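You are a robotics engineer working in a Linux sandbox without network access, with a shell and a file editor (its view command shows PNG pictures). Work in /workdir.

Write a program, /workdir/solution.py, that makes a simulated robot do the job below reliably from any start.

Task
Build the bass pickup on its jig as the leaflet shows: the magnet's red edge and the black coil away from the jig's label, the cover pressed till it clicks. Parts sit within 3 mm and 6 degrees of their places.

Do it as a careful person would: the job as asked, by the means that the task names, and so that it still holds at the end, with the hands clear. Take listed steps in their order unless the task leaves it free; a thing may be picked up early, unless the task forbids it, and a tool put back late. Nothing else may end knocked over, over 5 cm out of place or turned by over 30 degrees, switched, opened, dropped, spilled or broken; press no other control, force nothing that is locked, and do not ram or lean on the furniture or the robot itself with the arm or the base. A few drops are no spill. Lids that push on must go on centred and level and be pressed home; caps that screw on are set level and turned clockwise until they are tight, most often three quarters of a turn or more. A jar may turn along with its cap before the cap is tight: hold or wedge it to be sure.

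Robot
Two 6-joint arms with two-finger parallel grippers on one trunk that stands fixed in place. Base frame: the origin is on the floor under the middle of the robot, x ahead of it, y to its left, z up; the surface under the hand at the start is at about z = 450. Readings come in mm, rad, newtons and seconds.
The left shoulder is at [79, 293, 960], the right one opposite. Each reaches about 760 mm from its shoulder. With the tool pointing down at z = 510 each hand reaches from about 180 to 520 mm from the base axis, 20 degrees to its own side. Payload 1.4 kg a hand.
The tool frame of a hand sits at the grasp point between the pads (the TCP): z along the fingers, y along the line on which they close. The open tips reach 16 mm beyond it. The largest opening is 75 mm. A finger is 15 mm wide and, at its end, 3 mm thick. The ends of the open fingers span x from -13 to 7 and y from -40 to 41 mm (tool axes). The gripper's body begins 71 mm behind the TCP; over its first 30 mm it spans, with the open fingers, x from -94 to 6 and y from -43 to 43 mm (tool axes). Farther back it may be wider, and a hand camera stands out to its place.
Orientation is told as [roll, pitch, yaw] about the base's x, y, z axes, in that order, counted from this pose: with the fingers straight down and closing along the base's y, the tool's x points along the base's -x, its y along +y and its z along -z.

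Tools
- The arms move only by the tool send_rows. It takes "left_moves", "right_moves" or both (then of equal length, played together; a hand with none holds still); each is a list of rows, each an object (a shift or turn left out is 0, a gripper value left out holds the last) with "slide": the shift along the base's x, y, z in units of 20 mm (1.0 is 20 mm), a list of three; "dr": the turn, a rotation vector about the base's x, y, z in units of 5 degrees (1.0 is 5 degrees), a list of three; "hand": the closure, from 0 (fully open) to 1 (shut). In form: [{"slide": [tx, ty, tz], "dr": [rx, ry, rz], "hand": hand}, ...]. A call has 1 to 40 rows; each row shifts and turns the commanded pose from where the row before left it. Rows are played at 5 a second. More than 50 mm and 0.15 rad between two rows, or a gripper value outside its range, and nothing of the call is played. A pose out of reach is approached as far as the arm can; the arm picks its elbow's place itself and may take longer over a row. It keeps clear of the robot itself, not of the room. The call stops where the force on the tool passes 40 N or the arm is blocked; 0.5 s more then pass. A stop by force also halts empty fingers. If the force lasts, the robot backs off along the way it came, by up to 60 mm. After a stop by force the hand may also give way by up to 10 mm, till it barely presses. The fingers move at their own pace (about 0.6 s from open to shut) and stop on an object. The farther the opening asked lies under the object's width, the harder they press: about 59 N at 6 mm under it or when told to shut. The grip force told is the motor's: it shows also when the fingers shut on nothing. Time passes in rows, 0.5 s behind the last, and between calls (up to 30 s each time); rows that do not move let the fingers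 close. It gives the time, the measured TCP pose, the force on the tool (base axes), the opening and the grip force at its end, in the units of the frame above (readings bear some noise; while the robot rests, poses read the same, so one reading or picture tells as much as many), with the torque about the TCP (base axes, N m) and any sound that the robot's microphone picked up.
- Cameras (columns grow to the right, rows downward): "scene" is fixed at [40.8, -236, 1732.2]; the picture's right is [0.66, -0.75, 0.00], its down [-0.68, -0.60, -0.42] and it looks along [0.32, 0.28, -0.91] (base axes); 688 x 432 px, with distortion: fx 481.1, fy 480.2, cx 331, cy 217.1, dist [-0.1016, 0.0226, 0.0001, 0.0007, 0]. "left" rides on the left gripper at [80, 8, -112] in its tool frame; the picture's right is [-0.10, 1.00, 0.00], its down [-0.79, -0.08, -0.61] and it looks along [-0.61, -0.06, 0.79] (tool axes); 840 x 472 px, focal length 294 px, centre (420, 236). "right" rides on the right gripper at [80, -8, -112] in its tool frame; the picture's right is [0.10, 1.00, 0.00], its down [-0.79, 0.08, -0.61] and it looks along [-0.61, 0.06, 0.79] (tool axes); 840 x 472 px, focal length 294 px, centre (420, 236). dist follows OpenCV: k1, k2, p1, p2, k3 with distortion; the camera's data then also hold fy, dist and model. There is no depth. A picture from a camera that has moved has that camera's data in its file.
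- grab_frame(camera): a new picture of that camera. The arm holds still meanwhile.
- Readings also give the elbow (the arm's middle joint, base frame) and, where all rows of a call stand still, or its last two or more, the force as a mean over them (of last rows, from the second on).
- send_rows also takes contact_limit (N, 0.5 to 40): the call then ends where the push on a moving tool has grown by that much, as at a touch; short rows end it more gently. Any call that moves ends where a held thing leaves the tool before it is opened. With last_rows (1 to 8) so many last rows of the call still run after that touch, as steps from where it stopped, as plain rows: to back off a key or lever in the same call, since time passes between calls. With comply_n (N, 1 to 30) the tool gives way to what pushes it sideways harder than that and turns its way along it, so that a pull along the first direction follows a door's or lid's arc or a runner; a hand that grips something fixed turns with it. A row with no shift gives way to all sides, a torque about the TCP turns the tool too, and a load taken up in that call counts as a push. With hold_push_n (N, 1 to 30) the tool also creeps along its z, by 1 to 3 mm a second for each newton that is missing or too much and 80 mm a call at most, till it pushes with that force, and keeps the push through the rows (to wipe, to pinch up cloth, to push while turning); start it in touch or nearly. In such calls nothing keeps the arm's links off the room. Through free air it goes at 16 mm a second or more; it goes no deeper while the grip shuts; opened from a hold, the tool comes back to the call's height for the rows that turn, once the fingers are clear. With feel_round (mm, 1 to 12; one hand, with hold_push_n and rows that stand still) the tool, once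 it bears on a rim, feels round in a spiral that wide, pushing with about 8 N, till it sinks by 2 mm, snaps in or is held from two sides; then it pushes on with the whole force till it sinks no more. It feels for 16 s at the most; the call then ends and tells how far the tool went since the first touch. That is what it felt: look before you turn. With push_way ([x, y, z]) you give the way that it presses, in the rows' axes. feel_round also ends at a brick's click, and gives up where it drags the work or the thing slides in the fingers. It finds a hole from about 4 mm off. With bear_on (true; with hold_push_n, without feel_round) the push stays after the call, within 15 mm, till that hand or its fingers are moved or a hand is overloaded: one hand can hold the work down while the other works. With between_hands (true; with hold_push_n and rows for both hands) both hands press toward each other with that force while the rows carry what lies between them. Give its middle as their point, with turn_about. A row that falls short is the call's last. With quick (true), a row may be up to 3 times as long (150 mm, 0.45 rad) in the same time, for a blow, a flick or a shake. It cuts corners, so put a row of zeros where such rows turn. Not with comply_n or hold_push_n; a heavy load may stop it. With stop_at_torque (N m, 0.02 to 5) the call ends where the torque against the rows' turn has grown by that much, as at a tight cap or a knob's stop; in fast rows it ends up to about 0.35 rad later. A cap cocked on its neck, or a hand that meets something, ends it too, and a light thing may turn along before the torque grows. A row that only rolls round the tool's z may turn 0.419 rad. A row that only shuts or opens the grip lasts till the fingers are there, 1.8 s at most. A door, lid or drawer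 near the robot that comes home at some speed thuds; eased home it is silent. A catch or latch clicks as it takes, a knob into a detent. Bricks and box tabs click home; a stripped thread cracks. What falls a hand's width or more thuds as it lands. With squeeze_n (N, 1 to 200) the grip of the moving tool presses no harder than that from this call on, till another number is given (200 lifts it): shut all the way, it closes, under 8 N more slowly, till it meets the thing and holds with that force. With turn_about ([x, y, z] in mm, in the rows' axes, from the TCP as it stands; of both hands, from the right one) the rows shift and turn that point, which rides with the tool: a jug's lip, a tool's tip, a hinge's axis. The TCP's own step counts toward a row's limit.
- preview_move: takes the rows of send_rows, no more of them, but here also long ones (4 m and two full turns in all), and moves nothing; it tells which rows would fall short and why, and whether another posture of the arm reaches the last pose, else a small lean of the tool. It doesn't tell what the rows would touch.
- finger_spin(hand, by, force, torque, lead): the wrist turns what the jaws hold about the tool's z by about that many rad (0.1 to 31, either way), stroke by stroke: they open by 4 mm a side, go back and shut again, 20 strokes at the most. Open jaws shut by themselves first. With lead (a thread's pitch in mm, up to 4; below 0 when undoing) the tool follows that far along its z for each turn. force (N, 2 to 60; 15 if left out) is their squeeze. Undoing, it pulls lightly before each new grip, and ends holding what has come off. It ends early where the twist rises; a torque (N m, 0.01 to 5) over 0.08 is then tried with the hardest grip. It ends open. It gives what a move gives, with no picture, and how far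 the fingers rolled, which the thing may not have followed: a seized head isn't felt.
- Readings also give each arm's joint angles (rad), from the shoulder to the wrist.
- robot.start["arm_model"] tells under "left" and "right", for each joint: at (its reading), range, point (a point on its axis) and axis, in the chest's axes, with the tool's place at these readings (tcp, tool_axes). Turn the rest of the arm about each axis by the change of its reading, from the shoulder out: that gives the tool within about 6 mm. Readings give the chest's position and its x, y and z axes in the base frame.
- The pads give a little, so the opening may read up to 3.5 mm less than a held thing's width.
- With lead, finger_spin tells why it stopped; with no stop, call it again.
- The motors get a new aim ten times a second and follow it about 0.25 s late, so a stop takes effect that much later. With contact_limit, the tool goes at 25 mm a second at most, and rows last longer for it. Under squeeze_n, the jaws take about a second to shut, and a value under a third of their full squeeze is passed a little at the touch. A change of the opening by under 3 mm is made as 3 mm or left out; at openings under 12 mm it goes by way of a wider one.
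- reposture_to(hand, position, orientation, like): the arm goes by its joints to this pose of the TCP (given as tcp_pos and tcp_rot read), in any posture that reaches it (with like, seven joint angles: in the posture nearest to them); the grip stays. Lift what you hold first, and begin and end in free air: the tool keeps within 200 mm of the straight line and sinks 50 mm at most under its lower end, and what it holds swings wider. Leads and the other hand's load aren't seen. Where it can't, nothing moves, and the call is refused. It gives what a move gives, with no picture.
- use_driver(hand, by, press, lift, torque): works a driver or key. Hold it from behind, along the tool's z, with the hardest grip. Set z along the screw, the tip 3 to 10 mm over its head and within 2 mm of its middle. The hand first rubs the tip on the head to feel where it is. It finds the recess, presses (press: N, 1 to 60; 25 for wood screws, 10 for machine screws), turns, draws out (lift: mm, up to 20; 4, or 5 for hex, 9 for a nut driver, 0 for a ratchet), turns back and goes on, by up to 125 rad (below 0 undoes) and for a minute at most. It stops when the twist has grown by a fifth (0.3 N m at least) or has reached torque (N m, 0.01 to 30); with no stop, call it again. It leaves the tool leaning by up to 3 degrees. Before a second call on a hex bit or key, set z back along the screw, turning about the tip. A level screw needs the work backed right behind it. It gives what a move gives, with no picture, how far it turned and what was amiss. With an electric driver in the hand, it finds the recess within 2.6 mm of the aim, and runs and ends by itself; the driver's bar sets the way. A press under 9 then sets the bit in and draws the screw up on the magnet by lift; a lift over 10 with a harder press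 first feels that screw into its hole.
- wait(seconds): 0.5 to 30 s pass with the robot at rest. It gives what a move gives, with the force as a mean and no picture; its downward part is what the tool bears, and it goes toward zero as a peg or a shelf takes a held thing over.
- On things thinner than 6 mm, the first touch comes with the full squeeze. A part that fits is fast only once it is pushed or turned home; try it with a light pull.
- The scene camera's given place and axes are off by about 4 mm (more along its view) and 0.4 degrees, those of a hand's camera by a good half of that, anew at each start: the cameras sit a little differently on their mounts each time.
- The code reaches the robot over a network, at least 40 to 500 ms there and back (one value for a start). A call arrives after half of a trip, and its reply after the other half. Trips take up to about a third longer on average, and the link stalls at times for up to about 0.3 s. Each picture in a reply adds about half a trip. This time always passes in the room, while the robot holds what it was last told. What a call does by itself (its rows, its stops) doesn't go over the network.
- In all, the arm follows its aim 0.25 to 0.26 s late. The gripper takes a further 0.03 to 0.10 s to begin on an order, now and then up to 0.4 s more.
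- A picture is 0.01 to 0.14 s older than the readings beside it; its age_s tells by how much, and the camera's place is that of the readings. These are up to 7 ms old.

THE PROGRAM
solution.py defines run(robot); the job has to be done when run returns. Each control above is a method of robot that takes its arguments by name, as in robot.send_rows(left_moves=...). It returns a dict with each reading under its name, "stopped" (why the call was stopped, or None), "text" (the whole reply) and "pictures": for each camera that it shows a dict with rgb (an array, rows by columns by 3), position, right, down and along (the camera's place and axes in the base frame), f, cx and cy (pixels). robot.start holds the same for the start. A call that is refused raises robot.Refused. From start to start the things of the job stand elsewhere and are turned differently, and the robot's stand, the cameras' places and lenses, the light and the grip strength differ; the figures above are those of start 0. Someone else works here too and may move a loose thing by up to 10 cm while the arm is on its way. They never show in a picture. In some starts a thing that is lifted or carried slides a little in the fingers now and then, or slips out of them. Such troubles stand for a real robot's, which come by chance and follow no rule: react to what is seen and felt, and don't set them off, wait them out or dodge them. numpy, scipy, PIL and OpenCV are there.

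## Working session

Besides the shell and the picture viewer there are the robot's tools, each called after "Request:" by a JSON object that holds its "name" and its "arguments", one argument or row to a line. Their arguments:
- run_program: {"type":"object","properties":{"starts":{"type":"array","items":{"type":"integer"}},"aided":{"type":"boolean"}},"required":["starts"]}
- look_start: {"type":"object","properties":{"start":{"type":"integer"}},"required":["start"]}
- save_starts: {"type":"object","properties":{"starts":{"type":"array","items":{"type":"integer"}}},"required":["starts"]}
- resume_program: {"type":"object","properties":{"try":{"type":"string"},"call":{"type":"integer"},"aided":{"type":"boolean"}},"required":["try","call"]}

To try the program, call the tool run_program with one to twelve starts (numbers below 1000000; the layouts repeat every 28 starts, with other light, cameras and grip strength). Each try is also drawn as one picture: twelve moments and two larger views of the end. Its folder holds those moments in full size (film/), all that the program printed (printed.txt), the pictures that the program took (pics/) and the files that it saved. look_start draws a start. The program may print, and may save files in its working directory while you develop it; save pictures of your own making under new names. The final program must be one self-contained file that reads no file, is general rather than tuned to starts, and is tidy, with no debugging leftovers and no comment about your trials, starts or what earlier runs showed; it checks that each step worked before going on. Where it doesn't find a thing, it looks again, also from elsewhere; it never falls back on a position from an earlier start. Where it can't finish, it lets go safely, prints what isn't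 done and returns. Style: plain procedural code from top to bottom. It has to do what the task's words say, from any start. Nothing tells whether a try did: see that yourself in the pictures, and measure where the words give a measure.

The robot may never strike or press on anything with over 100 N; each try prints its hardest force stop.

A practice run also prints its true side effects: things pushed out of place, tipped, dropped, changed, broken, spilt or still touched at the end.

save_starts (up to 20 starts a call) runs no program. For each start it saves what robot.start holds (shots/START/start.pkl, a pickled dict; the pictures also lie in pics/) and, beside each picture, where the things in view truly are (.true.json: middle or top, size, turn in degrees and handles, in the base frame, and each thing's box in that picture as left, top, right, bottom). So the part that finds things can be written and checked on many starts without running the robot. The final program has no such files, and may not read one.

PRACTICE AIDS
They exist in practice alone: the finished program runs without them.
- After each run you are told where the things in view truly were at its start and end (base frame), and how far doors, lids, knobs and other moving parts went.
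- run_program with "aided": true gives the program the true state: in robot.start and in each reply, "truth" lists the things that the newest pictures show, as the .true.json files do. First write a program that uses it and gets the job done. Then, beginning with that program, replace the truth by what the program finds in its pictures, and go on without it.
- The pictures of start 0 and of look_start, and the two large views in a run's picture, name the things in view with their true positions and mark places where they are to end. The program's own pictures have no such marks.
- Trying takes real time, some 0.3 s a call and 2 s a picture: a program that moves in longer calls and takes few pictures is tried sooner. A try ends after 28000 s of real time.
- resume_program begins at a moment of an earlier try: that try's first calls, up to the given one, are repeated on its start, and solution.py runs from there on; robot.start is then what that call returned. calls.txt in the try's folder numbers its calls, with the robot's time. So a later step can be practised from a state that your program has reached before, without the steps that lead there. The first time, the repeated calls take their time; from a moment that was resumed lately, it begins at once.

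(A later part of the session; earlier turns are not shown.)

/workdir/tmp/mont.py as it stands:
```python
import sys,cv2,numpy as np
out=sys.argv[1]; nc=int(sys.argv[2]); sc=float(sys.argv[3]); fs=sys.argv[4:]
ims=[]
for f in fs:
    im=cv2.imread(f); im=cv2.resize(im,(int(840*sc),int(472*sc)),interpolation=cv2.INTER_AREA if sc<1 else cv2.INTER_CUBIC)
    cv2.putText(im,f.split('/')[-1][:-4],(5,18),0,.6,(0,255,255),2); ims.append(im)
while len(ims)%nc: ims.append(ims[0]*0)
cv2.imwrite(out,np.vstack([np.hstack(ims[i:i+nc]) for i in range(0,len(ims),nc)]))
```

```bash
cd /workdir; mkdir -p dev; cat > dev/kin.py <<'E'
import numpy as np
from scipy.spatial.transform import Rotation as Rot
BASE={'left':np.array([60.,300,960]),'right':np.array([60.,-300,960])}
SIGN={'left':np.array([-1,1,1,1,-1,-1.]),'right':np.ones(6)}
L1=264.;L2=np.hypot(245,60);A2=np.arctan2(60,245);L3=74.;TCPW=np.array([44.,0,166.3]);R0=20.
LO=np.array([-2.58,-1.535,.035,-1.535,.035,-2.059]);HI=np.array([2.58,2.059,3.054,1.535,3.106,2.059])
DOWN=np.diag([-1.,1,-1])
def rx(a): c,s=np.cos(a),np.sin(a); return np.array([[1,0,0],[0,c,-s],[0,s,c]])
def ry(a): c,s=np.cos(a),np.sin(a); return np.array([[c,0,s],[0,1,0],[-s,0,c]])
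def rz(a): c,s=np.cos(a),np.sin(a); return np.array([[c,-s,0],[s,c,0],[0,0,1]])
def joints(r,h):
    q=np.array(r[h+'_joint angles'])[[0,1,3,4,5,6]]
    if h=='left': q=q*[-1,1,1,1,1,-1]
    return q
def fk(h,q,full=False):
    # canonical joints: q5=pi/2 straight
    s5=1 if h=='left' else -1
    R=rz(q[0]);p=BASE[h]+R@[R0,0,0];ax=[np.array([0,0,1.]),R[:,1],R[:,1],R[:,1]];pt=[BASE[h],p]
    R=R@ry(q[1]);p=p+R@[0,0,L1];pt.append(p)
    R=R@ry(q[2]-np.pi/2);p=p+R@[245,0,60];pt.append(p)
    R=R@ry(q[3]);p=p+R@[L3,0,0];pt+= [p,p];ax.append(R[:,2]*s5)
    R=R@rz(s5*(q[4]-np.pi/2));ax.append(R[:,0])
    R=R@rx(q[5])@ry(np.pi/2)
    T=np.eye(4);T[:3,:3]=R;T[:3,3]=p+R@TCPW
    return (T,np.array(pt),np.array(ax)) if full else T
def ik(h,T):
    s5=1 if h=='left' else -1
    R=T[:3,:3];W=T[:3,3]-R@TCPW-BASE[h]
    q1=np.arctan2(W[1],W[0]);M=rz(-q1)@R;z=M[:,2]
    a5=np.arcsin(np.clip(z[1],-1,1));pit=np.arctan2(-z[2],z[0])
    N=rz(-a5)@ry(-pit)@M@ry(-np.pi/2);q6=np.arctan2(N[2,1],N[1,1])
    r=np.hypot(W[0],W[1])-R0-L3*np.cos(pit);zz=W[2]+L3*np.sin(pit);d=np.hypot(r,zz)
    c=(L1*L1+d*d-L2*L2)/(2*L1*d)
    if abs(c)>1: return None
    q2=np.pi/2-np.arctan2(zz,r)-np.arccos(c)
    e=np.array([r-L1*np.sin(q2),zz-L1*np.cos(q2)]);f=A2-np.arctan2(e[1],e[0])
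    return np.array([q1,q2,f-q2+np.pi/2,pit-f,np.pi/2+s5*a5,q6])
def ok(q,m=0.0): return q is not None and (q>LO+m).all() and (q<HI-m).all()
def pose(p,R): T=np.eye(4);T[:3,:3]=R;T[:3,3]=p;return T
def read_pose(r,h): return pose(r[h+'_tcp_pos'],Rot.from_euler('xyz',r[h+'_tcp_rot']).as_matrix()@DOWN)
E
cat > tmp/t.py <<'E'
import sys;sys.path.insert(0,'dev')
from kin import *
import pickle,json
np.set_printoptions(precision=3,suppress=True,linewidth=150)
for st in (0,5):
  s=pickle.load(open(f'shots/{st}/start.pkl','rb'))
  for h in ('left','right'):
    q=joints(s,h);T=fk(h,q);Tr=read_pose(s,h)
    print(T[:3,3]-Tr[:3,3],Rot.from_matrix(T[:3,:3]@Tr[:3,:3].T).as_rotvec(),ik(h,Tr)-q)
for z in (750,790,830):
  for yaw in (0,60,90,115):
    out=[]
    for t in (-30,-20,-10,0,5,10,15,20,30,40,50):
        R=ry(-np.radians(t))@rz(np.radians(yaw))@DOWN
        rs=[r for r in range(100,800,2) if ok(ik('right',pose([60+r,-300,z],R)),.03)]
        out.append(f'{t}:{min(rs)}-{max(rs)}' if rs else f'{t}:-')
    print(z,yaw,' '.join(out))
D={}
for i in range(28):
    T={}
    for c in ('scene','left','right'):
        for t in json.load(open(f'shots/{i}/pics/000_{c}.true.json'))['things']:
            T[(t['name'],tuple(t['centre']))]=t
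    o=[]
    for t in T.values():
        if t['name'].split()[-1] in('knob','lens','cap'): continue
        d=min(np.hypot(t['centre'][0]-60,t['centre'][1]-y) for y in (300,-300))
        D.setdefault(t['name'],[]).append(int(d))
for k,v in D.items(): print(k,sorted(v)[-25:])
E
python3 tmp/t.py
```

```text
[0.212 0.06  0.087] [-0.    -0.001  0.   ] [-0.     0.     0.     0.001 -0.    -0.   ]
[ 0.648 -0.011  0.056] [ 0.001 -0.002  0.002] [-0.    -0.001  0.002  0.     0.001  0.002]
[0.425 0.047 0.325] [ 0.001 -0.002 -0.   ] [0.    0.    0.001 0.    0.    0.   ]
[0.454 0.259 0.02 ] [-0.001 -0.002  0.   ] [-0.001 -0.001  0.002  0.    -0.002 -0.001]
750 0 -30:100-354 -20:100-404 -10:100-450 0:100-490 5:100-512 10:106-532 15:128-554 20:150-576 30:194-616 40:234-656 50:266-690
750 60 -30:100-370 -20:100-422 -10:100-470 0:100-510 5:100-532 10:122-554 15:144-574 20:166-594 30:208-634 40:246-672 50:270-702
750 90 -30:100-384 -20:100-440 -10:100-490 0:100-532 5:120-554 10:142-574 15:164-596 20:186-616 30:226-654 40:258-688 50:294-714
750 115 -30:100-398 -20:100-456 -10:100-508 0:120-552 5:142-572 10:164-594 15:184-614 20:206-634 30:242-670 40:268-702 50:100-726
790 0 -30:100-342 -20:100-394 -10:100-444 0:100-486 5:100-508 10:100-528 15:100-550 20:122-572 30:174-614 40:224-654 50:268-690
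790 60 -30:100-354 -20:100-410 -10:100-462 0:100-508 5:100-528 10:100-550 15:116-570 20:142-592 30:194-632 40:240-670 50:278-704
790 90 -30:100-368 -20:100-428 -10:100-484 0:100-528 5:100-550 10:114-570 15:140-592 20:166-612 30:216-652 40:260-688 50:290-718
790 115 -30:100-378 -20:100-444 -10:100-500 0:100-548 5:114-568 10:138-590 15:164-610 20:190-632 30:238-670 40:276-702 50:300-730
830 0 -30:100-320 -20:100-376 -10:100-430 0:100-478 5:100-500 10:100-520 15:100-542 20:100-564 30:100-608 40:184-650 50:248-688
830 60 -30:100-330 -20:100-392 -10:100-450 0:100-500 5:100-520 10:100-542 15:100-564 20:100-584 30:100-628 40:212-666 50:268-702
830 90 -30:100-340 -20:100-408 -10:100-470 0:100-522 5:100-542 10:100-564 15:100-586 20:100-606 30:176-648 40:242-686 50:288-718
830 115 -30:100-350 -20:100-422 -10:100-486 0:100-540 5:100-562 10:100-584 15:100-604 20:100-626 30:210-666 40:266-700 50:304-730
base plate [267, 267, 270, 271, 273, 275, 285, 303, 310, 312, 314, 329, 330, 339, 340, 343, 346, 353, 353, 354, 366, 398, 404, 470, 523]
bar magnet [259, 260, 275, 282, 293, 296, 342, 357, 358, 369, 376, 387, 391, 397, 398, 405, 409, 443, 471, 508, 508, 529, 541, 623, 637]
black coil [300, 305, 334, 348, 420, 453, 461, 484, 484, 494, 495, 500, 505, 509, 528, 537, 544, 573, 579, 585, 603, 609, 615, 655, 668]
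cream coil [338, 345, 346, 358, 376, 378, 381, 389, 392, 396, 404, 407, 416, 450, 457, 461, 466, 470, 472, 476, 480, 485, 527, 530, 586]
pole piece [582, 583, 585, 585, 588, 591, 592, 594, 594, 595, 597, 598, 599, 603, 603, 611, 611, 613, 617, 618, 620, 625, 635, 652, 659]
mounting ring [521, 523, 531, 531, 544, 552, 558, 560, 562, 562, 571, 574, 580, 582, 585, 586, 590, 590, 595, 599, 601, 604, 604, 625, 629]
pickup cover [279, 282, 283, 288, 293, 300, 306, 316, 322, 328, 330, 331, 334, 338, 339, 358, 358, 370, 378, 386, 387, 396, 400, 450, 584]
```

```bash
cd /workdir; cat > dev/cam.py <<'E'
import numpy as np,cv2
def cam_of(p):
    R=np.array([p['right'],p['down'],p['along']],float).T
    u,_,vt=np.linalg.svd(R);T=np.eye(4);T[:3,:3]=u@vt;T[:3,3]=p['position']
    return dict(T=T,f=p['f'],fy=p.get('fy',p['f']),cx=p['cx'],cy=p['cy'],dist=np.array(p.get('dist',[0]*5),float),rgb=p.get('rgb'))
def proj(c,P,T=None):
    T=c['T'] if T is None else T
    Q=(np.asarray(P,float)-T[:3,3])@T[:3,:3];x=Q[...,0]/Q[...,2];y=Q[...,1]/Q[...,2]
    k1,k2,p1,p2,k3=c['dist'];r=x*x+y*y;g=1+r*(k1+r*(k2+r*k3))
    return np.stack([c['f']*(x*g+2*p1*x*y+p2*(r+2*x*x))+c['cx'],c['fy']*(y*g+p1*(r+2*y*y)+2*p2*x*y)+c['cy']],-1)
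def ortho(c,z,x0,x1,y0,y1,res=1.,T=None):
    X,Y=np.meshgrid(np.arange(x1,x0,-res),np.arange(y1,y0,-res),indexing='ij')
    uv=proj(c,np.stack([X,Y,X*0+z],-1),T).astype(np.float32)
    return cv2.remap(c['rgb'],uv[...,0],uv[...,1],cv2.INTER_CUBIC)
E
cat > tmp/t.py <<'E'
import sys;sys.path.insert(0,'dev')
from cam import *
import pickle
for i in range(28):
    s=pickle.load(open(f'shots/{i}/start.pkl','rb'));c=cam_of(s['pictures']['scene'])
    o=ortho(c,755,150,750,-350,450)
    h=cv2.cvtColor(o,cv2.COLOR_RGB2HSV)
    m=((h[...,0]>95)&(h[...,0]<115)&(h[...,1]>90)&(h[...,2]>50)).astype(np.uint8)
    m=cv2.morphologyEx(m,cv2.MORPH_OPEN,np.ones((7,7)))
    cs=cv2.findContours(m,cv2.RETR_EXTERNAL,cv2.CHAIN_APPROX_NONE)[0]
    if not cs: print(i);continue
    (u,v),(a,b),an=cv2.minAreaRect(max(cs,key=cv2.contourArea))
    x,y=750-v,450-u
    print(i,round(x),round(y),round(a),round(b),round(an),'d',int(np.hypot(x-60,y-300)),int(np.hypot(x-60,y+300)), 'dist' in s['pictures']['left'], s['pictures']['left']['cx'])
E
python3 tmp/t.py
```

```text
0 428 -36 88 165 90 d 498 452 False 420.0
1 420 -19 48 80 63 d 480 456 False 420.0
2
3 430 62 83 142 90 d 440 517 False 420.0
4 426 81 84 154 89 d 426 528 False 420.0
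5 478 13 178 89 0 d 506 521 False 420.0
6 432 -33 83 172 90 d 499 458 False 420.0
7
8 372 28 89 149 90 d 414 452 False 420.0
9 480 -31 89 174 90 d 535 499 False 420.0
10
11 494 78 13 15 90 d 486 575 False 420.0
12 496 86 7 7 90 d 485 583 False 420.0
13
14
15 383 12 83 163 88 d 432 449 False 420.0
16 422 -96 87 61 90 d 537 415 False 420.0
17 446 -10 8 7 90 d 495 482 False 420.0
18 430 -94 176 91 3 d 539 423 False 420.0
19
20 467 -69 86 175 89 d 549 468 False 420.0
21 464 -40 92 181 90 d 527 480 False 420.0
22 463 -81 175 88 1 d 554 458 False 420.0
23 476 -43 86 80 90 d 539 488 False 420.0
24
25 377 18 89 192 90 d 424 449 False 420.0
26 467 13 90 172 90 d 498 513 False 420.0
27
```

```bash
cd /workdir; cat > dev/ex.py <<'E'
import pickle,time
LOG=[]
S={}
def init(robot):
    S['robot']=robot;S['last']=robot.start
    S['cmd']={h:read_pose(robot.start,h) for h in BASE}
def row(A,B):
    return {'slide':[float(v) for v in (B[:3,3]-A[:3,3])/20],'dr':[float(v) for v in np.degrees(Rot.from_matrix(B[:3,:3]@A[:3,:3].T).as_rotvec())/5]}
def goq(h,q,hand=None,rest=2,step=35,pr=True,**kw):
    A=S['cmd'][h];q0=ik(h,A);B=fk(h,q)
    n=1
    while True:
        Ts=[A]+[fk(h,q0+(q-q0)*(k+1)/n) for k in range(n)]
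        rows=[row(a,b) for a,b in zip(Ts,Ts[1:])]
        if max(max(np.linalg.norm(r['slide'])*20/step,np.radians(np.linalg.norm(r['dr'])*5)/.13) for r in rows)<=1: break
        n+=1
    if hand is not None: rows[0]['hand']=hand
    r=S['robot'].send_rows(**{h+'_moves':rows+[{}]*rest},**kw)
    S['cmd'][h]=B;S['last']=r
    qm=ik(h,read_pose(r,h))
    LOG.append(('move',h,q,{k:v for k,v in r.items() if k!='pictures'}))
    if pr: print(h,np.round(B[:3,3]),'dp',np.round(read_pose(r,h)[:3,3]-B[:3,3],1),'dq',np.round(np.degrees(qm-q),2),'F',r[h+'_wrist_force'],r['stopped'],[l for l in r['text'].split('\n') if not l.startswith(('left','right','chest','time'))])
    return r
def ori(yaw,tilt=0,az=None):
    az=yaw if az is None else az
    return rz(np.radians(az))@ry(-np.radians(tilt))@rz(np.radians(yaw-az))@DOWN
def go(h,p,R,**kw):
    q=ik(h,pose(p,R))
    if not ok(q,.02): print('NOREACH',h,p);return None
    return goq(h,q,**kw)
def pic(c,tag=''):
    r=S['robot'].grab_frame(camera=c)
    LOG.append(('pic',c,tag,r['pictures'][c],{k:v for k,v in S['last'].items() if k!='pictures'},r.get('truth')));return r
def look(h,tgt,yaw,tilt,dist,px=(420,130),tag=''):
    R=ori(yaw,tilt);sg=1 if h=='left' else -1
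    Rc=np.array([[-.098*sg,.995,0],[-.788,-.077*sg,-.611],[-.608,-.06*sg,.792]]).T
    d=Rc@np.array([(px[0]-420)/293.5,(px[1]-236)/293.5,1]);d/=np.linalg.norm(d)
    p=np.array(tgt)-R@(np.array([80,8*sg,-112])+d*dist)
    T=pose(p,R)
    low=min((T[:3,:3]@v+p)[2] for v in ([0,40,16],[0,-40,16],[-94,43,-71],[-94,-43,-71],[95,0,-112]))
    if low<785: print('LOW',tag,low);return
    if go(h,p,R): pic(h,tag)
def done(): pickle.dump(LOG,open('log.pkl','wb'))
E
cat > tmp/main.py <<'E'
def run(robot):
    init(robot)
    go('right',[300,-400,960],ori(0))
    P=[325,243,750]
    for yaw in (46,-44,-100,0,95):
        look('left',P,yaw,0,185,px=(420,120),tag='plate')
    look('left',P,-44,25,170,px=(420,150),tag='plate')
    look('left',P,46,25,170,px=(420,150),tag='plate')
    look('left',P,-44,-20,195,px=(420,150),tag='plate')
    go('left',[330,240,900],ori(0))
    J=[465,105,755]
    for yaw in (-90,-45,0):
        look('left',J,yaw,10,200,px=(420,140),tag='jig')
    look('left',J,-30,30,200,px=(420,140),tag='jig')
    look('left',J,-90,10,300,px=(420,140),tag='jig')
    # small steps
    R=ori(-90,15);p=np.array([450,110,830.])
    go('left',p,R);pic('left','step')
    for k in range(2): go('left',p,R)
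    for ax in (0,1,2):
        for d in (2,2,2,2,2,2,-2,-2,-2,-2,-2,-2,-2,-2,-2,-2,-2,-2,2,2,2,2,2,2):
            p[ax]+=d*1.5;go('left',p,R)
            if abs(p[ax]-[450,110,830.][ax])%9<.1: pic('left','step')
    go('left',[330,240,950],ori(0))
    go('left',[620,230,960],ori(0,50));pic('left','leaf')
    go('left',[640,130,960],ori(-10,55));pic('left','leaf')
    go('left',[640,140,900],ori(-10,55));pic('left','leaf')
    go('left',[330,240,950],ori(0))
    done()
E
cat dev/kin.py dev/ex.py tmp/main.py > solution.py
```

```text
(no output)
```

Request:
{"name": "run_program", "arguments": {
  "starts": [2],
  "aided": true
}}

```text
start 2: the program ran to its end; ended at 165 s after 136 calls; force stops 0; side effects: none; picture: runs/005_start2/film.png
truly, at the start (base frame, mm): base plate middle [325.0, 243.0, 749.0], turned 46.0 degrees; bar magnet middle [414.0, -133.0, 744.0], turned -96.0 degrees; black coil middle [574.0, -46.0, 746.0], turned 130.0 degrees; cream coil middle [505.0, -129.0, 746.0], turned 14.0 degrees; pole piece middle [385.0, 67.0, 752.0], turned -13.0 degrees; pole piece middle [528.0, 62.0, 752.0], turned 52.0 degrees; pole piece middle [591.0, 330.0, 752.0], turned -177.0 degrees; pole piece middle [326.0, 74.0, 752.0], turned 162.0 degrees; pole piece middle [524.0, 155.0, 752.0], turned -77.0 degrees; pole piece middle [562.0, 343.0, 752.0], turned -117.0 degrees; pole piece middle [404.0, 3.0, 752.0], turned -32.0 degrees; pole piece middle [499.0, -35.0, 752.0], turned 104.0 degrees; mounting ring middle [616.0, 116.0, 745.0], turned 77.0 degrees; pickup cover middle [327.0, -43.0, 751.0], turned 121.0 degrees; pointer knob middle [412.0, 426.0, 749.0], turned -70.0 degrees; pointer knob middle [478.0,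 427.0, 749.0], turned -125.0 degrees
truly, at the end (base frame, mm): base plate middle [325.0, 243.0, 749.0], turned 46.0 degrees; bar magnet middle [414.0, -133.0, 744.0], turned -96.0 degrees; black coil middle [574.0, -46.0, 746.0], turned 130.0 degrees; cream coil middle [505.0, -129.0, 746.0], turned 14.0 degrees; pole piece middle [385.0, 67.0, 752.0], turned -13.0 degrees; pole piece middle [528.0, 62.0, 752.0], turned 52.0 degrees; pole piece middle [591.0, 330.0, 752.0], turned -177.0 degrees; pole piece middle [326.0, 74.0, 752.0], turned 162.0 degrees; pole piece middle [524.0, 155.0, 752.0], turned -77.0 degrees; pole piece middle [562.0, 343.0, 752.0], turned -117.0 degrees; pole piece middle [404.0, 3.0, 752.0], turned -32.0 degrees; pole piece middle [499.0, -35.0, 752.0], turned 104.0 degrees; mounting ring middle [616.0, 116.0, 745.0], turned 77.0 degrees; pickup cover middle [327.0, -43.0, 751.0], turned 121.0 degrees; pointer knob middle [412.0, 426.0, 749.0], turned -70.0 degrees; pointer knob middle [478.0, 427.0, 749.0], turned -125.0 degrees
31  1.23  0.68 -0.59  0.67 -0.67] F [-0.3, 0.1, -2.2] None []
left [450. 110. 842.] dp [-3.9  1.1 -8.8] dq [-0.31  0.97  0.43 -0.24  0.62 -0.7 ] F [-0.7, -0.3, -1.6] None []
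left [450. 110. 839.] dp [-3.6  1.1 -5.9] dq [-0.29  0.82 -0.01  0.36  0.62 -0.68] F [0.1, -1.0, -2.1] None []
left [450. 110. 836.] dp [-3.5  1.  -2.9] dq [-0.31  0.58 -0.32  0.85  0.65 -0.71] F [3.2, -1.8, -0.8] None []
left [450. 110. 833.] dp [-3.2  1.  -0.3] dq [-0.25  0.39 -0.62  1.3   0.54 -0.66] F [2.3, -1.6, 0.7] None []
left [450. 110. 830.] dp [-1.9  0.3  2.6] dq [-0.29  0.23 -1.04  1.6   0.62 -0.7 ] F [3.0, -1.4, 1.5] None []
left [450. 110. 827.] dp [-1.8  0.5  3.4] dq [-0.26 -0.07 -0.72  1.33  0.61 -0.67] F [1.0, -0.8, 1.2] None []
left [450. 110. 824.] dp [-0.6 -0.1  5.9] dq [-0.25 -0.29 -0.94  1.45  0.58 -0.68] F [1.8, -1.9, 1.3] None []
left [450. 110. 821.] dp [ 0.1 -0.3  7.4] dq [-0.25 -0.59 -0.78  1.22  0.64 -0.76] F [2.5, -0.7, 0.4] None []
left [450. 110. 818.] dp [ 0.3 -0.4  8.8] dq [-0.22 -0.76 -0.83  1.37  0.55 -0.64] F [0.9, -0.3, 0.9] None []
left [450. 110. 815.] dp [ 0.3 -0.5  9.9] dq [-0.27 -1.04 -0.61  1.21  0.66 -0.74] F [1.4, -2.0, 1.6] None []
left [450. 110. 812.] dp [ 1.7 -0.9 12.6] dq [-0.2  -1.18 -1.02  1.55  0.57 -0.66] F [0.4, -0.4, 3.1] None []
left [450. 110. 815.] dp [ 1.7 -0.8  9.5] dq [-0.19 -0.91 -0.73  0.99  0.57 -0.65] F [0.8, -0.4, 1.2] None []
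left [450. 110. 818.] dp [ 1.6 -0.7  6.6] dq [-0.19 -0.68 -0.41  0.45  0.57 -0.65] F [-1.1, -0.8, 1.7] None []
left [450. 110. 821.] dp [ 1.5 -0.6  3.7] dq [-0.18 -0.46 -0.09 -0.1   0.57 -0.64] F [-0.8, -0.1, 0.1] None []
left [450. 110. 824.] dp [ 1.4 -0.5  0.8] dq [-0.21 -0.2   0.17 -0.59  0.68 -0.72] F [-2.0, -0.3, -0.5] None []
left [450. 110. 827.] dp [ 1.3 -0.4 -2. ] dq [-0.2   0.05  0.42 -1.03  0.65 -0.69] F [-2.4, 0.7, -0.4] None []
left [450. 110. 830.] dp [-0.7  0.4 -4.6] dq [-0.21  0.18  0.81 -1.13  0.64 -0.72] F [-2.9, -0.1, -0.1] None []
left [330. 240. 950.] dp [ 6.  -4.6 -3.8] dq [-0.25  1.01 -0.42 -1.23 -0.99  0.95] F [4.5, -0.8, -0.2] None []
left [620. 230. 960.] dp [-9.7 -5.9  0.9] dq [-0.31 -0.98  0.26  2.42 -1.23 -0.93] F [-5.3, 0.1, -1.4] None []
left [640. 130. 960.] dp [-10.9  -0.4   1.5] dq [-0.18 -1.76  1.63  1.47 -0.39 -0.95] F [-7.1, 1.6, -1.6] None []
left [640. 140. 900.] dp [-1.8 -3.5 10. ] dq [-0.38 -0.96 -0.71  1.62  0.28 -0.95] F [0.3, -0.7, 1.9] None []
left [330. 240. 950.] dp [ 6.5  0.2 -5.7] dq [-0.38  0.85  0.14 -1.74  0.95  0.71] F [3.0, -0.9, -0.5] None []
```

```bash
cd /workdir/runs/005_start2; head -66 printed.txt | cut -c1-135 | sed 's/None \[\]//'; ls pics/*.png | tr '\n' ' ' | sed 's/pics.//g'
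```

```text
right [ 300. -400.  960.] dp [0.  0.2 1.6] dq [ 0.61  0.8  -1.04  1.13  1.14  1.01] F [3.3, -0.2, 1.2] 
left [347. 262. 816.] dp [-0.7 -0.2  6.1] dq [-0.29 -1.09 -0.22  1.04  0.29  0.73] F [1.4, -0.2, 1.9] 
left [344. 221. 816.] dp [-1.4  3.6  1.9] dq [ 0.62 -0.93  0.81 -0.26  0.15 -0.87] F [-3.4, 2.0, 0.6] 
left [317. 215. 816.] dp [-3.1  3.8 -2.7] dq [ 0.36  1.37 -0.85  1.42  0.2  -1.05] F [4.3, -1.3, -0.7] 
left [354. 240. 816.] dp [2.1 0.1 2.6] dq [-0.16 -0.94  0.48 -0.73  0.19  1.04] F [-3.8, -0.1, 0.6] 
left [325. 272. 816.] dp [-5.5 -0.5 -4.2] dq [-0.22  1.3  -0.43  1.03  0.27  0.98] F [2.0, 0.1, 0.0] 
left [322. 244. 800.] dp [-3.2  3.7 -2.9] dq [ 0.28  1.03 -0.77  1.51  0.84 -0.9 ] F [3.8, -0.1, -1.2] 
left [324. 240. 800.] dp [-1.7 -0.4  1.7] dq [ 0.49 -1.32  1.1  -0.88 -1.22  1.  ] F [-3.5, 1.7, -0.6] 
left [348. 220. 812.] dp [2.8 2.2 2.9] dq [ 0.23 -1.39  1.06 -1.28  0.93 -0.99] F [-5.1, 3.2, 1.1] 
left [330. 240. 900.] dp [-3.2  2.3 -2.4] dq [-0.45  1.12 -0.51  1.2   1.08  0.87] F [4.0, -1.2, 0.2] 
left [464. 105. 833.] dp [-7.   8.3  5.9] dq [ 0.16 -1.6   1.49  1.1   1.07 -0.88] F [-5.4, 3.1, 0.2] 
left [464. 104. 833.] dp [-9.4 -1.   6.5] dq [-0.29 -1.33  0.8   1.58 -1.18  0.88] F [-5.6, 2.5, -0.5] 
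left [465. 104. 833.] dp [-7.1 -2.   6.6] dq [-0.3  -1.35  0.86  0.81 -1.06  0.87] F [-5.7, 2.9, -0.7] 
left [441. 117. 828.] dp [-5.1  1.  -9.8] dq [-0.44  1.63 -0.71  1.42  0.97 -1.09] F [3.6, -2.8, -1.2] 
left [467. 154. 920.] dp [-0.3  1.1  6.5] dq [-0.24 -1.73  1.39 -1.16  1.02 -1.07] F [-6.7, 1.7, -1.5] 
left [450. 110. 830.] dp [ 5.3  4.9 14. ] dq [ 0.45 -1.12 -1.44  2.04  0.98  1.11] F [0.9, 0.8, 1.8] 
left [450. 110. 830.] dp [ 5.3  4.9 13.8] dq [ 0.45 -1.11 -1.41  1.97  1.    1.  ] F [1.5, -0.4, 1.0] 
left [450. 110. 830.] dp [ 5.1  4.9 13.6] dq [ 0.44 -1.13 -1.32  1.91  1.    0.98] F [1.0, 0.5, 1.7] 
left [453. 110. 830.] dp [ 1.3  5.1 11.4] dq [ 0.25 -1.47 -0.22  1.42  1.    0.86] F [-3.5, 1.1, 1.5] 
left [456. 110. 830.] dp [-2.8  5.9  6.9] dq [ 0.13 -1.42  0.78  0.99  0.97  0.72] F [-5.5, 2.4, -0.4] 
left [459. 110. 830.] dp [-2.4  5.2  6.5] dq [ 0.07 -1.54  1.1   0.44  1.    0.52] F [-6.0, 2.4, 0.2] 
left [462. 110. 830.] dp [-1.1  3.8  6.7] dq [-0.02 -1.64  1.26 -0.15  1.    0.38] F [-6.3, 2.5, -0.3] 
left [465. 110. 830.] dp [0.7 2.4 6.8] dq [-0.07 -1.52  1.06 -0.48  1.    0.23] F [-6.1, 3.4, -0.1] 
left [468. 110. 830.] dp [1.6 0.8 6.3] dq [-0.18 -1.54  1.25 -1.09  0.94  0.08] F [-6.0, 2.0, -1.0] 
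left [465. 110. 830.] dp [4.8 0.5 6.5] dq [-0.07 -0.88  0.05 -0.55  1.01  0.19] F [-2.0, 1.2, 0.1] 
left [462. 110. 830.] dp [6.3 0.2 5.8] dq [-0.02 -0.32 -0.78 -0.06  0.97  0.4 ] F [1.3, -0.8, 0.8] 
left [459. 110. 830.] dp [3.5 2.1 0.9] dq [ 0.06  0.27 -0.67  0.31  0.92  0.55] F [2.6, -2.0, 0.9] 
left [456. 110. 830.] dp [ 1.3  3.8 -2.9] dq [ 0.15  0.92 -0.93  0.96  0.87  0.65] F [3.9, -0.9, 0.7] 
left [453. 110. 830.] dp [-2.3  6.1 -7.7] dq [ 0.21  1.44 -0.66  1.34  0.89  0.78] F [5.8, -2.2, -0.1] 
left [450. 110. 830.] dp [ -2.1   7.4 -11. ] dq [ 0.39  2.08 -0.96  1.49  0.85  0.84] F [6.8, -2.0, -1.4] 
left [447. 110. 830.] dp [ -1.7   7.3 -10.8] dq [ 0.43  2.13 -1.07  1.54  0.78  0.87] F [6.6, -2.2, -1.1] 
left [444. 110. 830.] dp [ -2.1   7.5 -10.8] dq [ 0.45  2.01 -0.84  1.4   0.73  0.83] F [6.6, -2.0, -1.0] 
left [441. 110. 830.] dp [ -2.    7.  -10.9] dq [ 0.4   2.08 -0.92  1.4   0.72  0.78] F [6.2, -2.2, -0.4] 
left [438. 110. 830.] dp [ -1.5   6.5 -11.4] dq [ 0.38  2.26 -1.09  1.38  0.72  0.75] F [6.7, -2.4, -0.8] 
left [435. 110. 830.] dp [ -1.9   6.5 -11.4] dq [ 0.33  2.21 -0.98  1.35  0.76  0.77] F [5.7, -2.5, 0.2] 
left [432. 110. 830.] dp [ -1.9   5.8 -11.2] dq [ 0.25  2.25 -1.08  1.39  0.76  0.69] F [6.2, -2.7, -1.2] 
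left [435. 110. 830.] dp [ -4.8   6.3 -11.3] dq [0.16 1.59 0.06 0.79 0.7  0.58] F [2.8, -1.6, -1.4] 
left [438. 110. 830.] dp [ -7.4   7.  -11.3] dq [0.1  1.07 0.93 0.45 0.69 0.41] F [-0.5, 0.7, -1.1] 
left [441. 110. 830.] dp [-6.9  5.4 -8.6] dq [-0.07  0.45  1.31 -0.04  0.73  0.21] F [-2.2, 1.5, -1.7] 
left [444. 110. 830.] dp [-3.   3.2 -3.7] dq [-0.1  -0.1   1.07 -0.44  0.76  0.09] F [-3.6, 0.9, -0.4] 
left [447. 110. 830.] dp [-1.2  1.1 -0.2] dq [-0.24 -0.66  1.19 -0.94  0.77 -0.14] F [-4.8, 0.9, -1.2] 
left [450. 110. 830.] dp [ 0.2 -1.   3.8] dq [-0.42 -1.18  1.15 -1.13  0.82 -0.26] F [-4.7, 1.9, -0.9] 
left [450. 113. 830.] dp [ 1.6 -1.4  3.8] dq [-0.38 -0.89  0.65 -0.98  0.84 -0.52] F [-4.6, 1.7, 0.1] 
left [450. 116. 830.] dp [ 2.8 -1.9  3.9] dq [-0.38 -0.64  0.21 -0.87  0.88 -0.87] F [-3.1, 0.7, 0.0] 
left [450. 119. 830.] dp [ 4.6 -2.2  4.3] dq [-0.33 -0.39 -0.31 -0.7   0.92 -0.85] F [-2.5, -0.2, 0.3] 
left [450. 122. 830.] dp [ 5.9 -2.7  3.9] dq [-0.32 -0.18 -0.57 -0.78  0.9  -0.81] F [1.1, -0.5, 0.3] 
left [450. 125. 830.] dp [ 6.7 -3.7  3.8] dq [-0.44 -0.01 -0.83 -0.79  1.   -0.89] F [2.2, -1.9, 0.6] 
left [450. 128. 830.] dp [ 5.6 -2.2  1.7] dq [-0.31  0.23 -0.76 -0.63  0.96 -0.88] F [3.1, -1.7, 0.0] 
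left [450. 125. 830.] dp [5.1 0.2 1.6] dq [-0.03  0.01 -0.36 -0.66  0.89 -0.47] F [1.0, -0.7, -0.7] 
left [450. 122. 830.] dp [4.8 2.1 1.6] dq [ 0.18 -0.2  -0.01 -0.72  0.86 -0.13] F [-0.4, 0.2, -0.1] 
left [450. 119. 830.] dp [4.3 4.3 1.3] dq [ 0.42 -0.44  0.48 -0.88  0.82  0.23] F [-2.1, 1.8, -0.6] 
left [450. 116. 830.] dp [3.2 4.5 1.4] dq [ 0.39 -0.67  0.84 -0.95  0.79  0.49] F [-2.6, 2.6, -0.4] 
left [450. 113. 830.] dp [2.1 4.8 1.4] dq [ 0.36 -0.9   1.23 -1.05  0.76  0.75] F [-3.7, 2.2, -0.4] 
left [450. 110. 830.] dp [2.3 4.3 2.9] dq [ 0.36 -1.17  1.34 -1.14  0.64  0.7 ] F [-5.1, 2.8, -0.1] 
left [450. 107. 830.] dp [4.2 4.6 5.5] dq [ 0.5  -1.41  1.15 -1.1   0.63  0.85] F [-4.5, 3.5, -0.5] 
left [450. 104. 830.] dp [4.2 3.7 6.8] dq [ 0.41 -1.57  1.12 -1.05  0.58  0.84] F [-5.2, 2.9, -0.3] 
left [450. 101. 830.] dp [4.2 4.  5.5] dq [ 0.46 -1.41  1.15 -1.13  0.53  0.92] F [-5.7, 3.3, -0.6] 
left [450.  98. 830.] dp [4.2 2.5 5.7] dq [ 0.31 -1.3   0.94 -1.06  0.5   0.87] F [-5.3, 3.0, -1.1] 
left [450.  95. 830.] dp [4.3 2.8 7. ] dq [ 0.34 -1.42  0.84 -0.85  0.52  0.79] F [-6.9, 3.6, -0.2] 
left [450.  92. 830.] dp [4.6 2.3 6.7] dq [ 0.33 -1.39  0.86 -1.02  0.45  0.75] F [-5.6, 3.0, -0.2] 
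left [450.  95. 830.] dp [ 4.9 -0.4  6.8] dq [ 0.04 -1.08  0.32 -0.87  0.51  0.34] F [-4.4, 1.8, 0.0] 
left [450.  98. 830.] dp [ 5.8 -2.   6.8] dq [-0.08 -0.71 -0.32 -0.6   0.51  0.11] F [-1.3, -0.5, 1.5] 
left [450. 101. 830.] dp [ 6.2 -4.   6.6] dq [-0.3  -0.44 -0.74 -0.54  0.54 -0.22] F [2.6, -0.8, 0.7] 
left [450. 104. 830.] dp [ 6.  -3.9  5.6] dq [-0.31 -0.26 -0.83 -0.51  0.61 -0.54] F [2.0, -1.5, 0.6] 
left [450. 107. 830.] dp [ 5.1 -3.2  4.1] dq [-0.28 -0.02 -0.9  -0.3   0.61 -0.76] F [2.8, -1.5, 0.7] 
left [450. 110. 830.] dp [ 3.8 -3.4  2. ] dq [-0.42  0.22 -0.81 -0.3   0.7  -0.87] F [2.8, -1.6, 1.3] 
000_left.png 000_right.png 000_scene.png 003_left.png 006_left.png 008_left.png 011_left.png 013_left.png 016_left.png 018_left.png 021_left.png 025_left.png 027_left.png 030_left.png 032_left.png 035_left.png 037_left.png 044_left.png 049_left.png 054_left.png 058_left.png 063_left.png 068_left.png 073_left.png 077_left.png 082_left.png 087_left.png 092_left.png 096_left.png 101_left.png 106_left.png 110_left.png 115_left.png 119_left.png 124_left.png 129_left.png 133_left.png 138_left.png 142_left.png 147_left.png 151_left.png 155_left.png 157_left.png 159_left.png 
```

```bash
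cd /workdir; cat > tmp/crop.py <<'E'
import sys,cv2,numpy as np
# crop.py out ncols scale x0,y0,x1,y1 files (file may carry :x0,y0)
out=sys.argv[1]; nc=int(sys.argv[2]); sc=float(sys.argv[3]); b=list(map(int,sys.argv[4].split(','))); ims=[]
for f in sys.argv[5:]:
    x0,y0,x1,y1=b
    if ':' in f:
        f,o=f.split(':');a,c=map(int,o.split(','));x0,y0,x1,y1=a,c,a+x1-x0,c+y1-y0
    im=cv2.copyMakeBorder(cv2.imread(f),0,300,0,300,0)[y0:y1,x0:x1]; im=cv2.resize(im,None,fx=sc,fy=sc,interpolation=cv2.INTER_CUBIC)
    cv2.putText(im,f.split('/')[-1][:-4],(5,18),0,.6,(0,255,255),2); ims.append(im)
while len(ims)%nc: ims.append(ims[0]*0)
cv2.imwrite(out,np.vstack([np.hstack(ims[i:i+nc]) for i in range(0,len(ims),nc)]))
E
P=runs/005_start2/pics; python3 tmp/crop.py tmp/a.png 2 3 280,0,560,250 $P/003_left.png $P/006_left.png $P/016_left.png $P/018_left.png;  python3 tmp/crop.py tmp/b.png 1 2 0,0,840,330 $P/157_left.png $P/159_left.png
```

```text
(no output)
```

View /workdir/tmp/a.png

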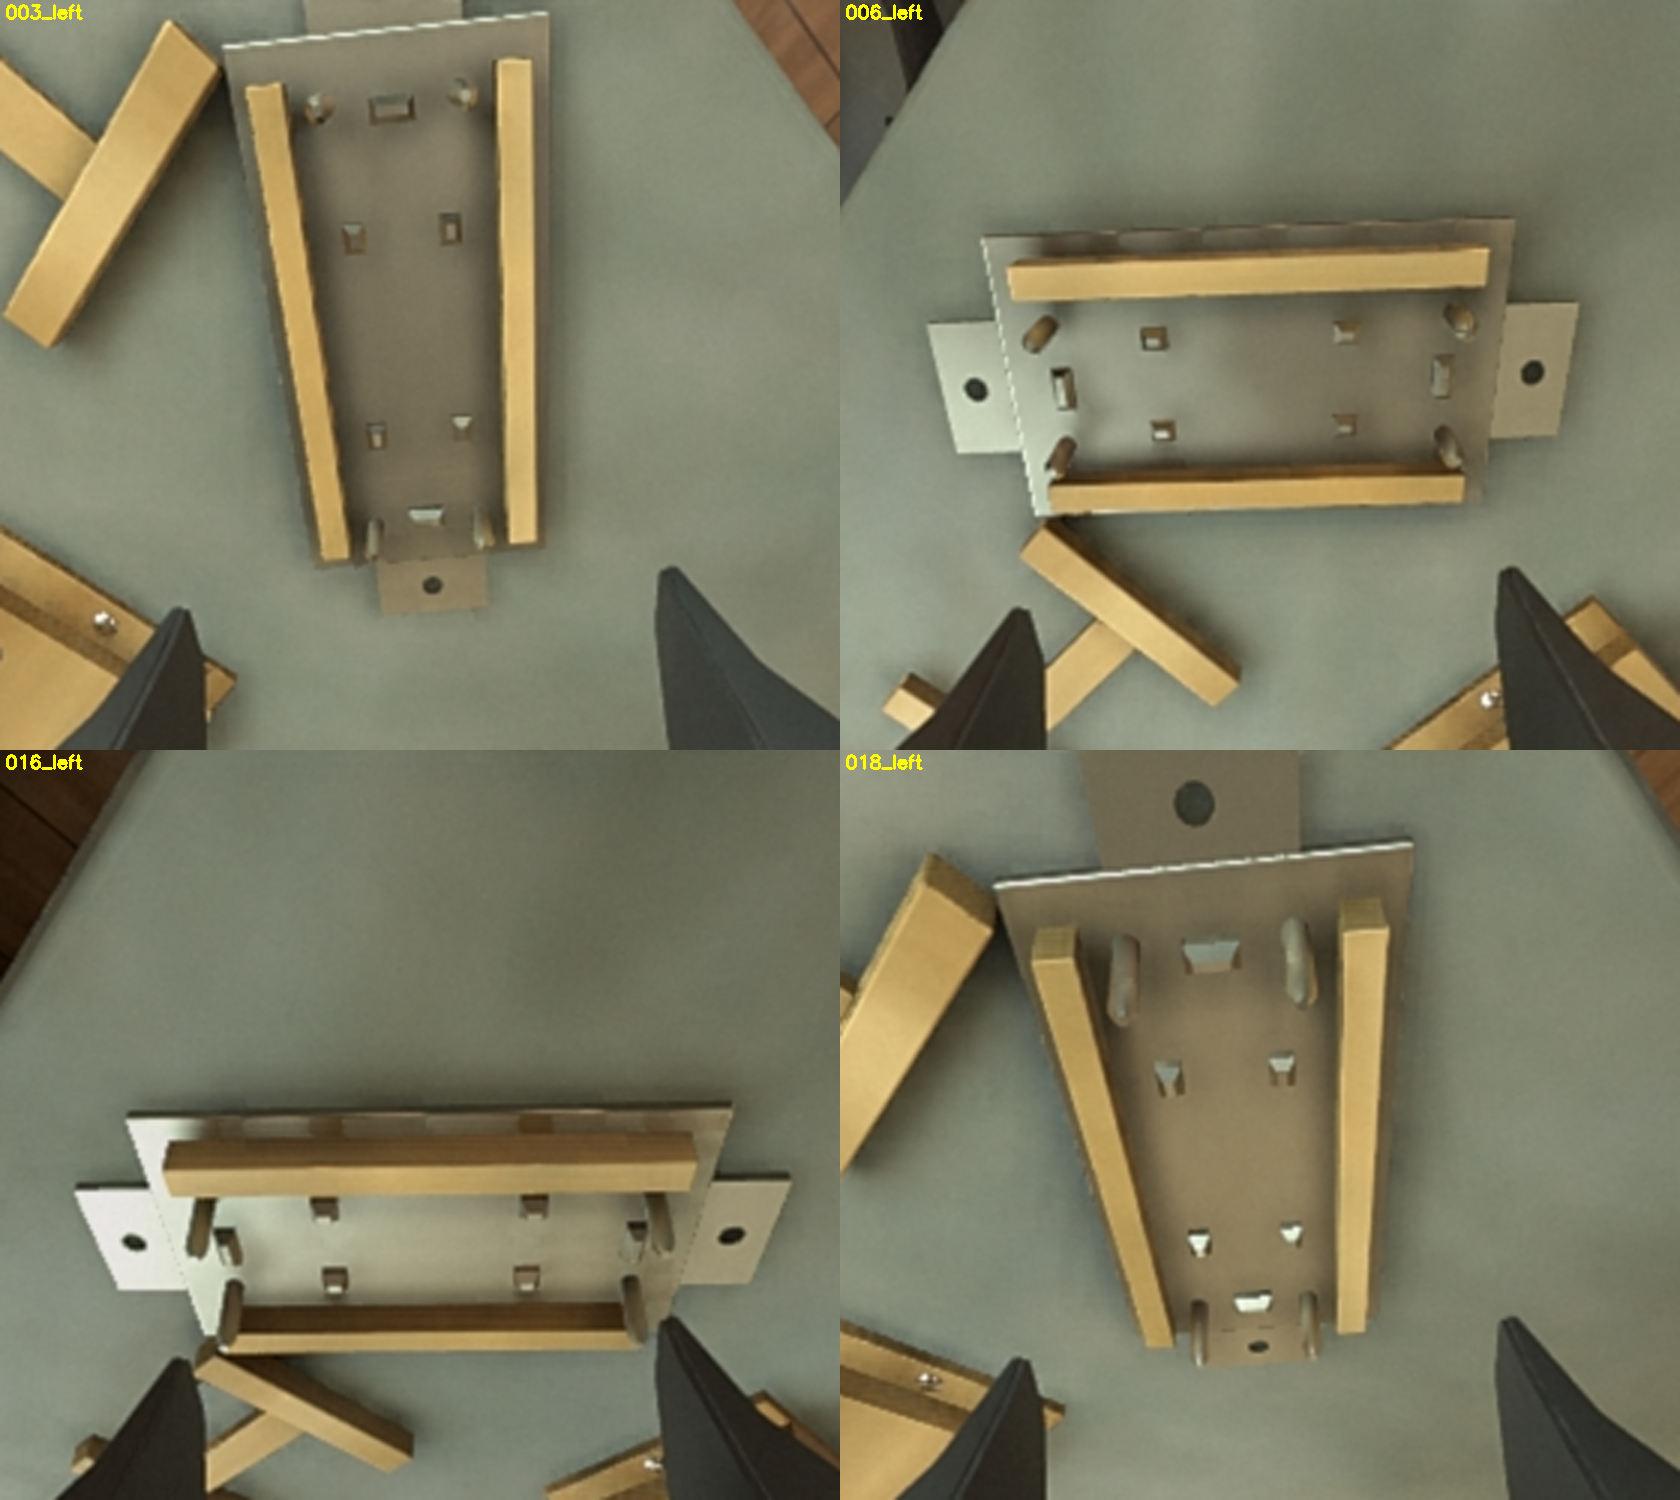

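View /workdir/tmp/b.png

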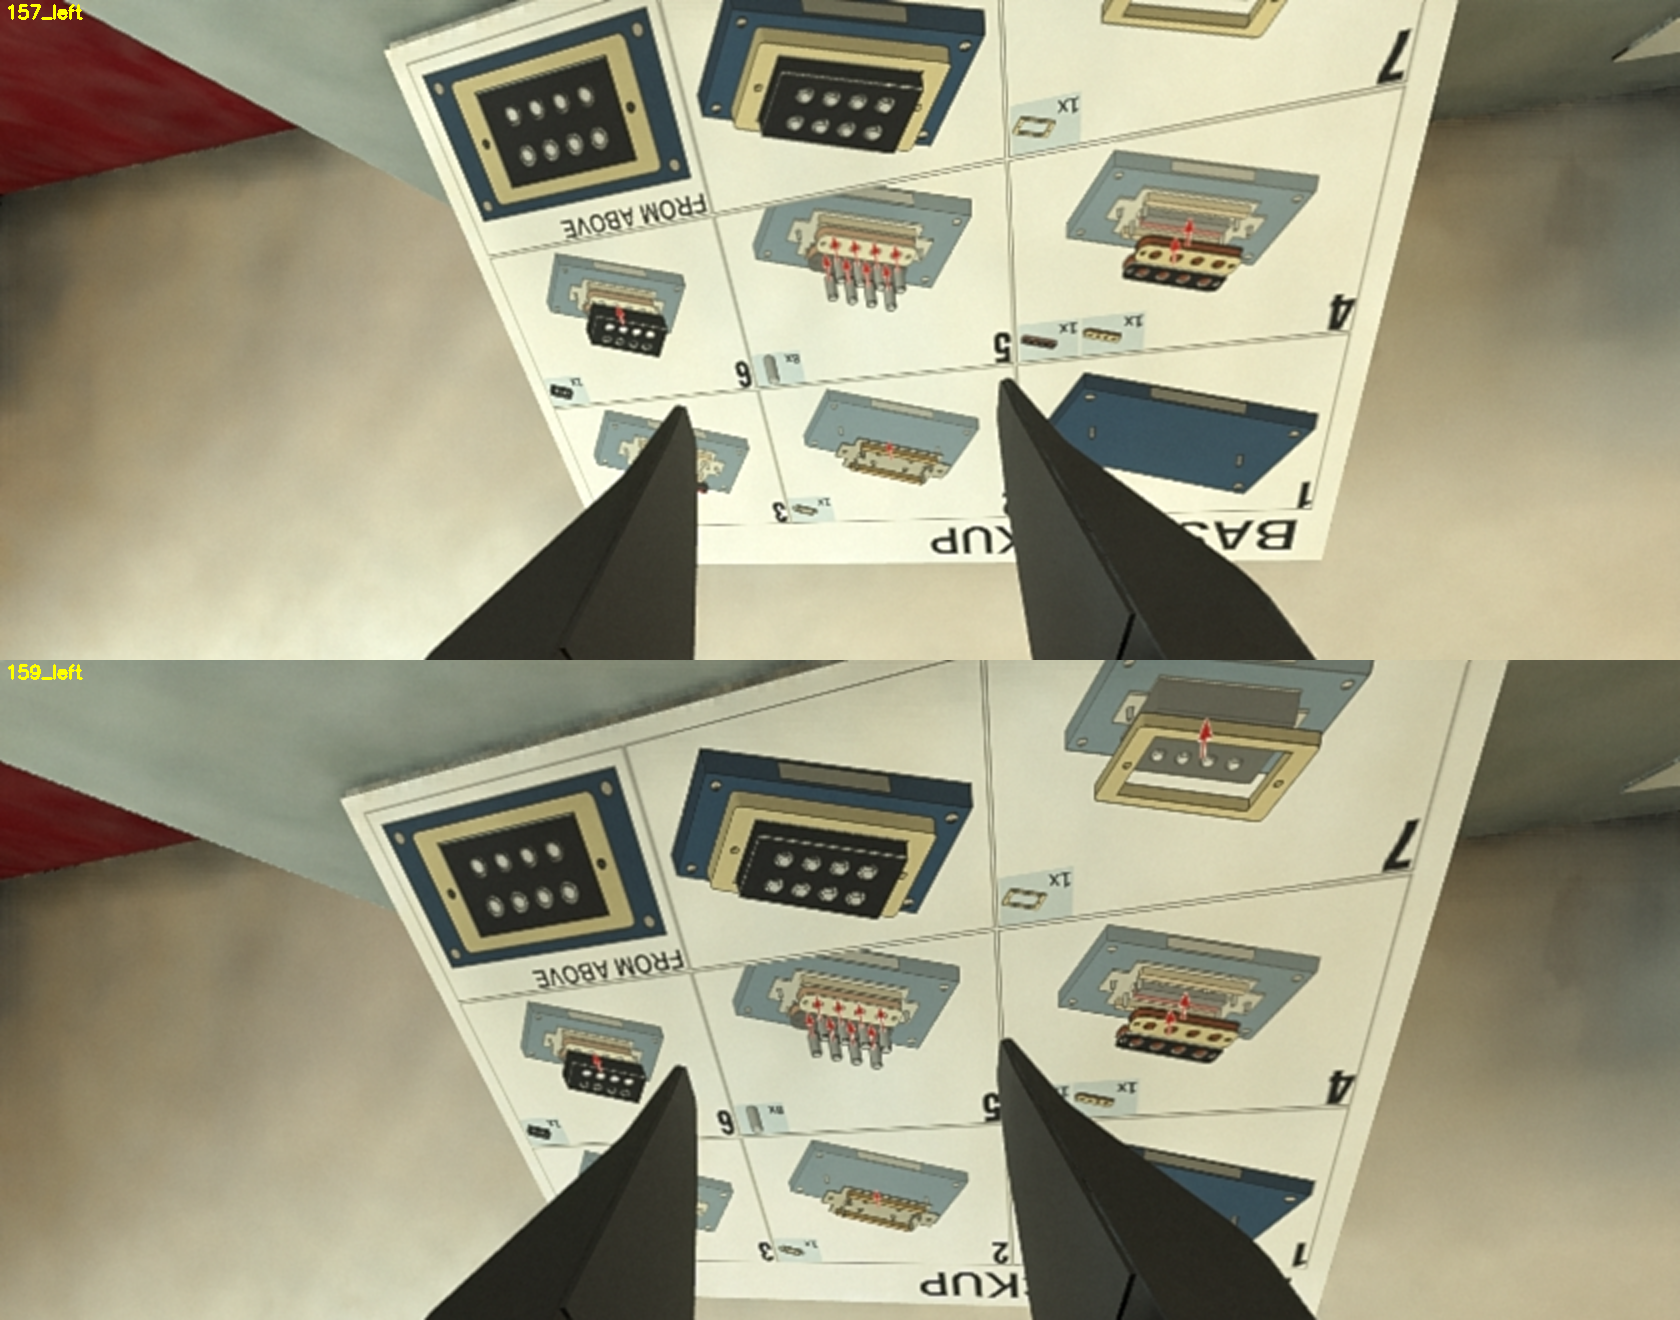

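```bash
cd /workdir
P=runs/005_start2/pics; python3 tmp/crop.py tmp/a.png 2 2 220,0,640,300 $P/025_left.png $P/030_left.png $P/032_left.png $P/037_left.png
```

```text
(no output)
```

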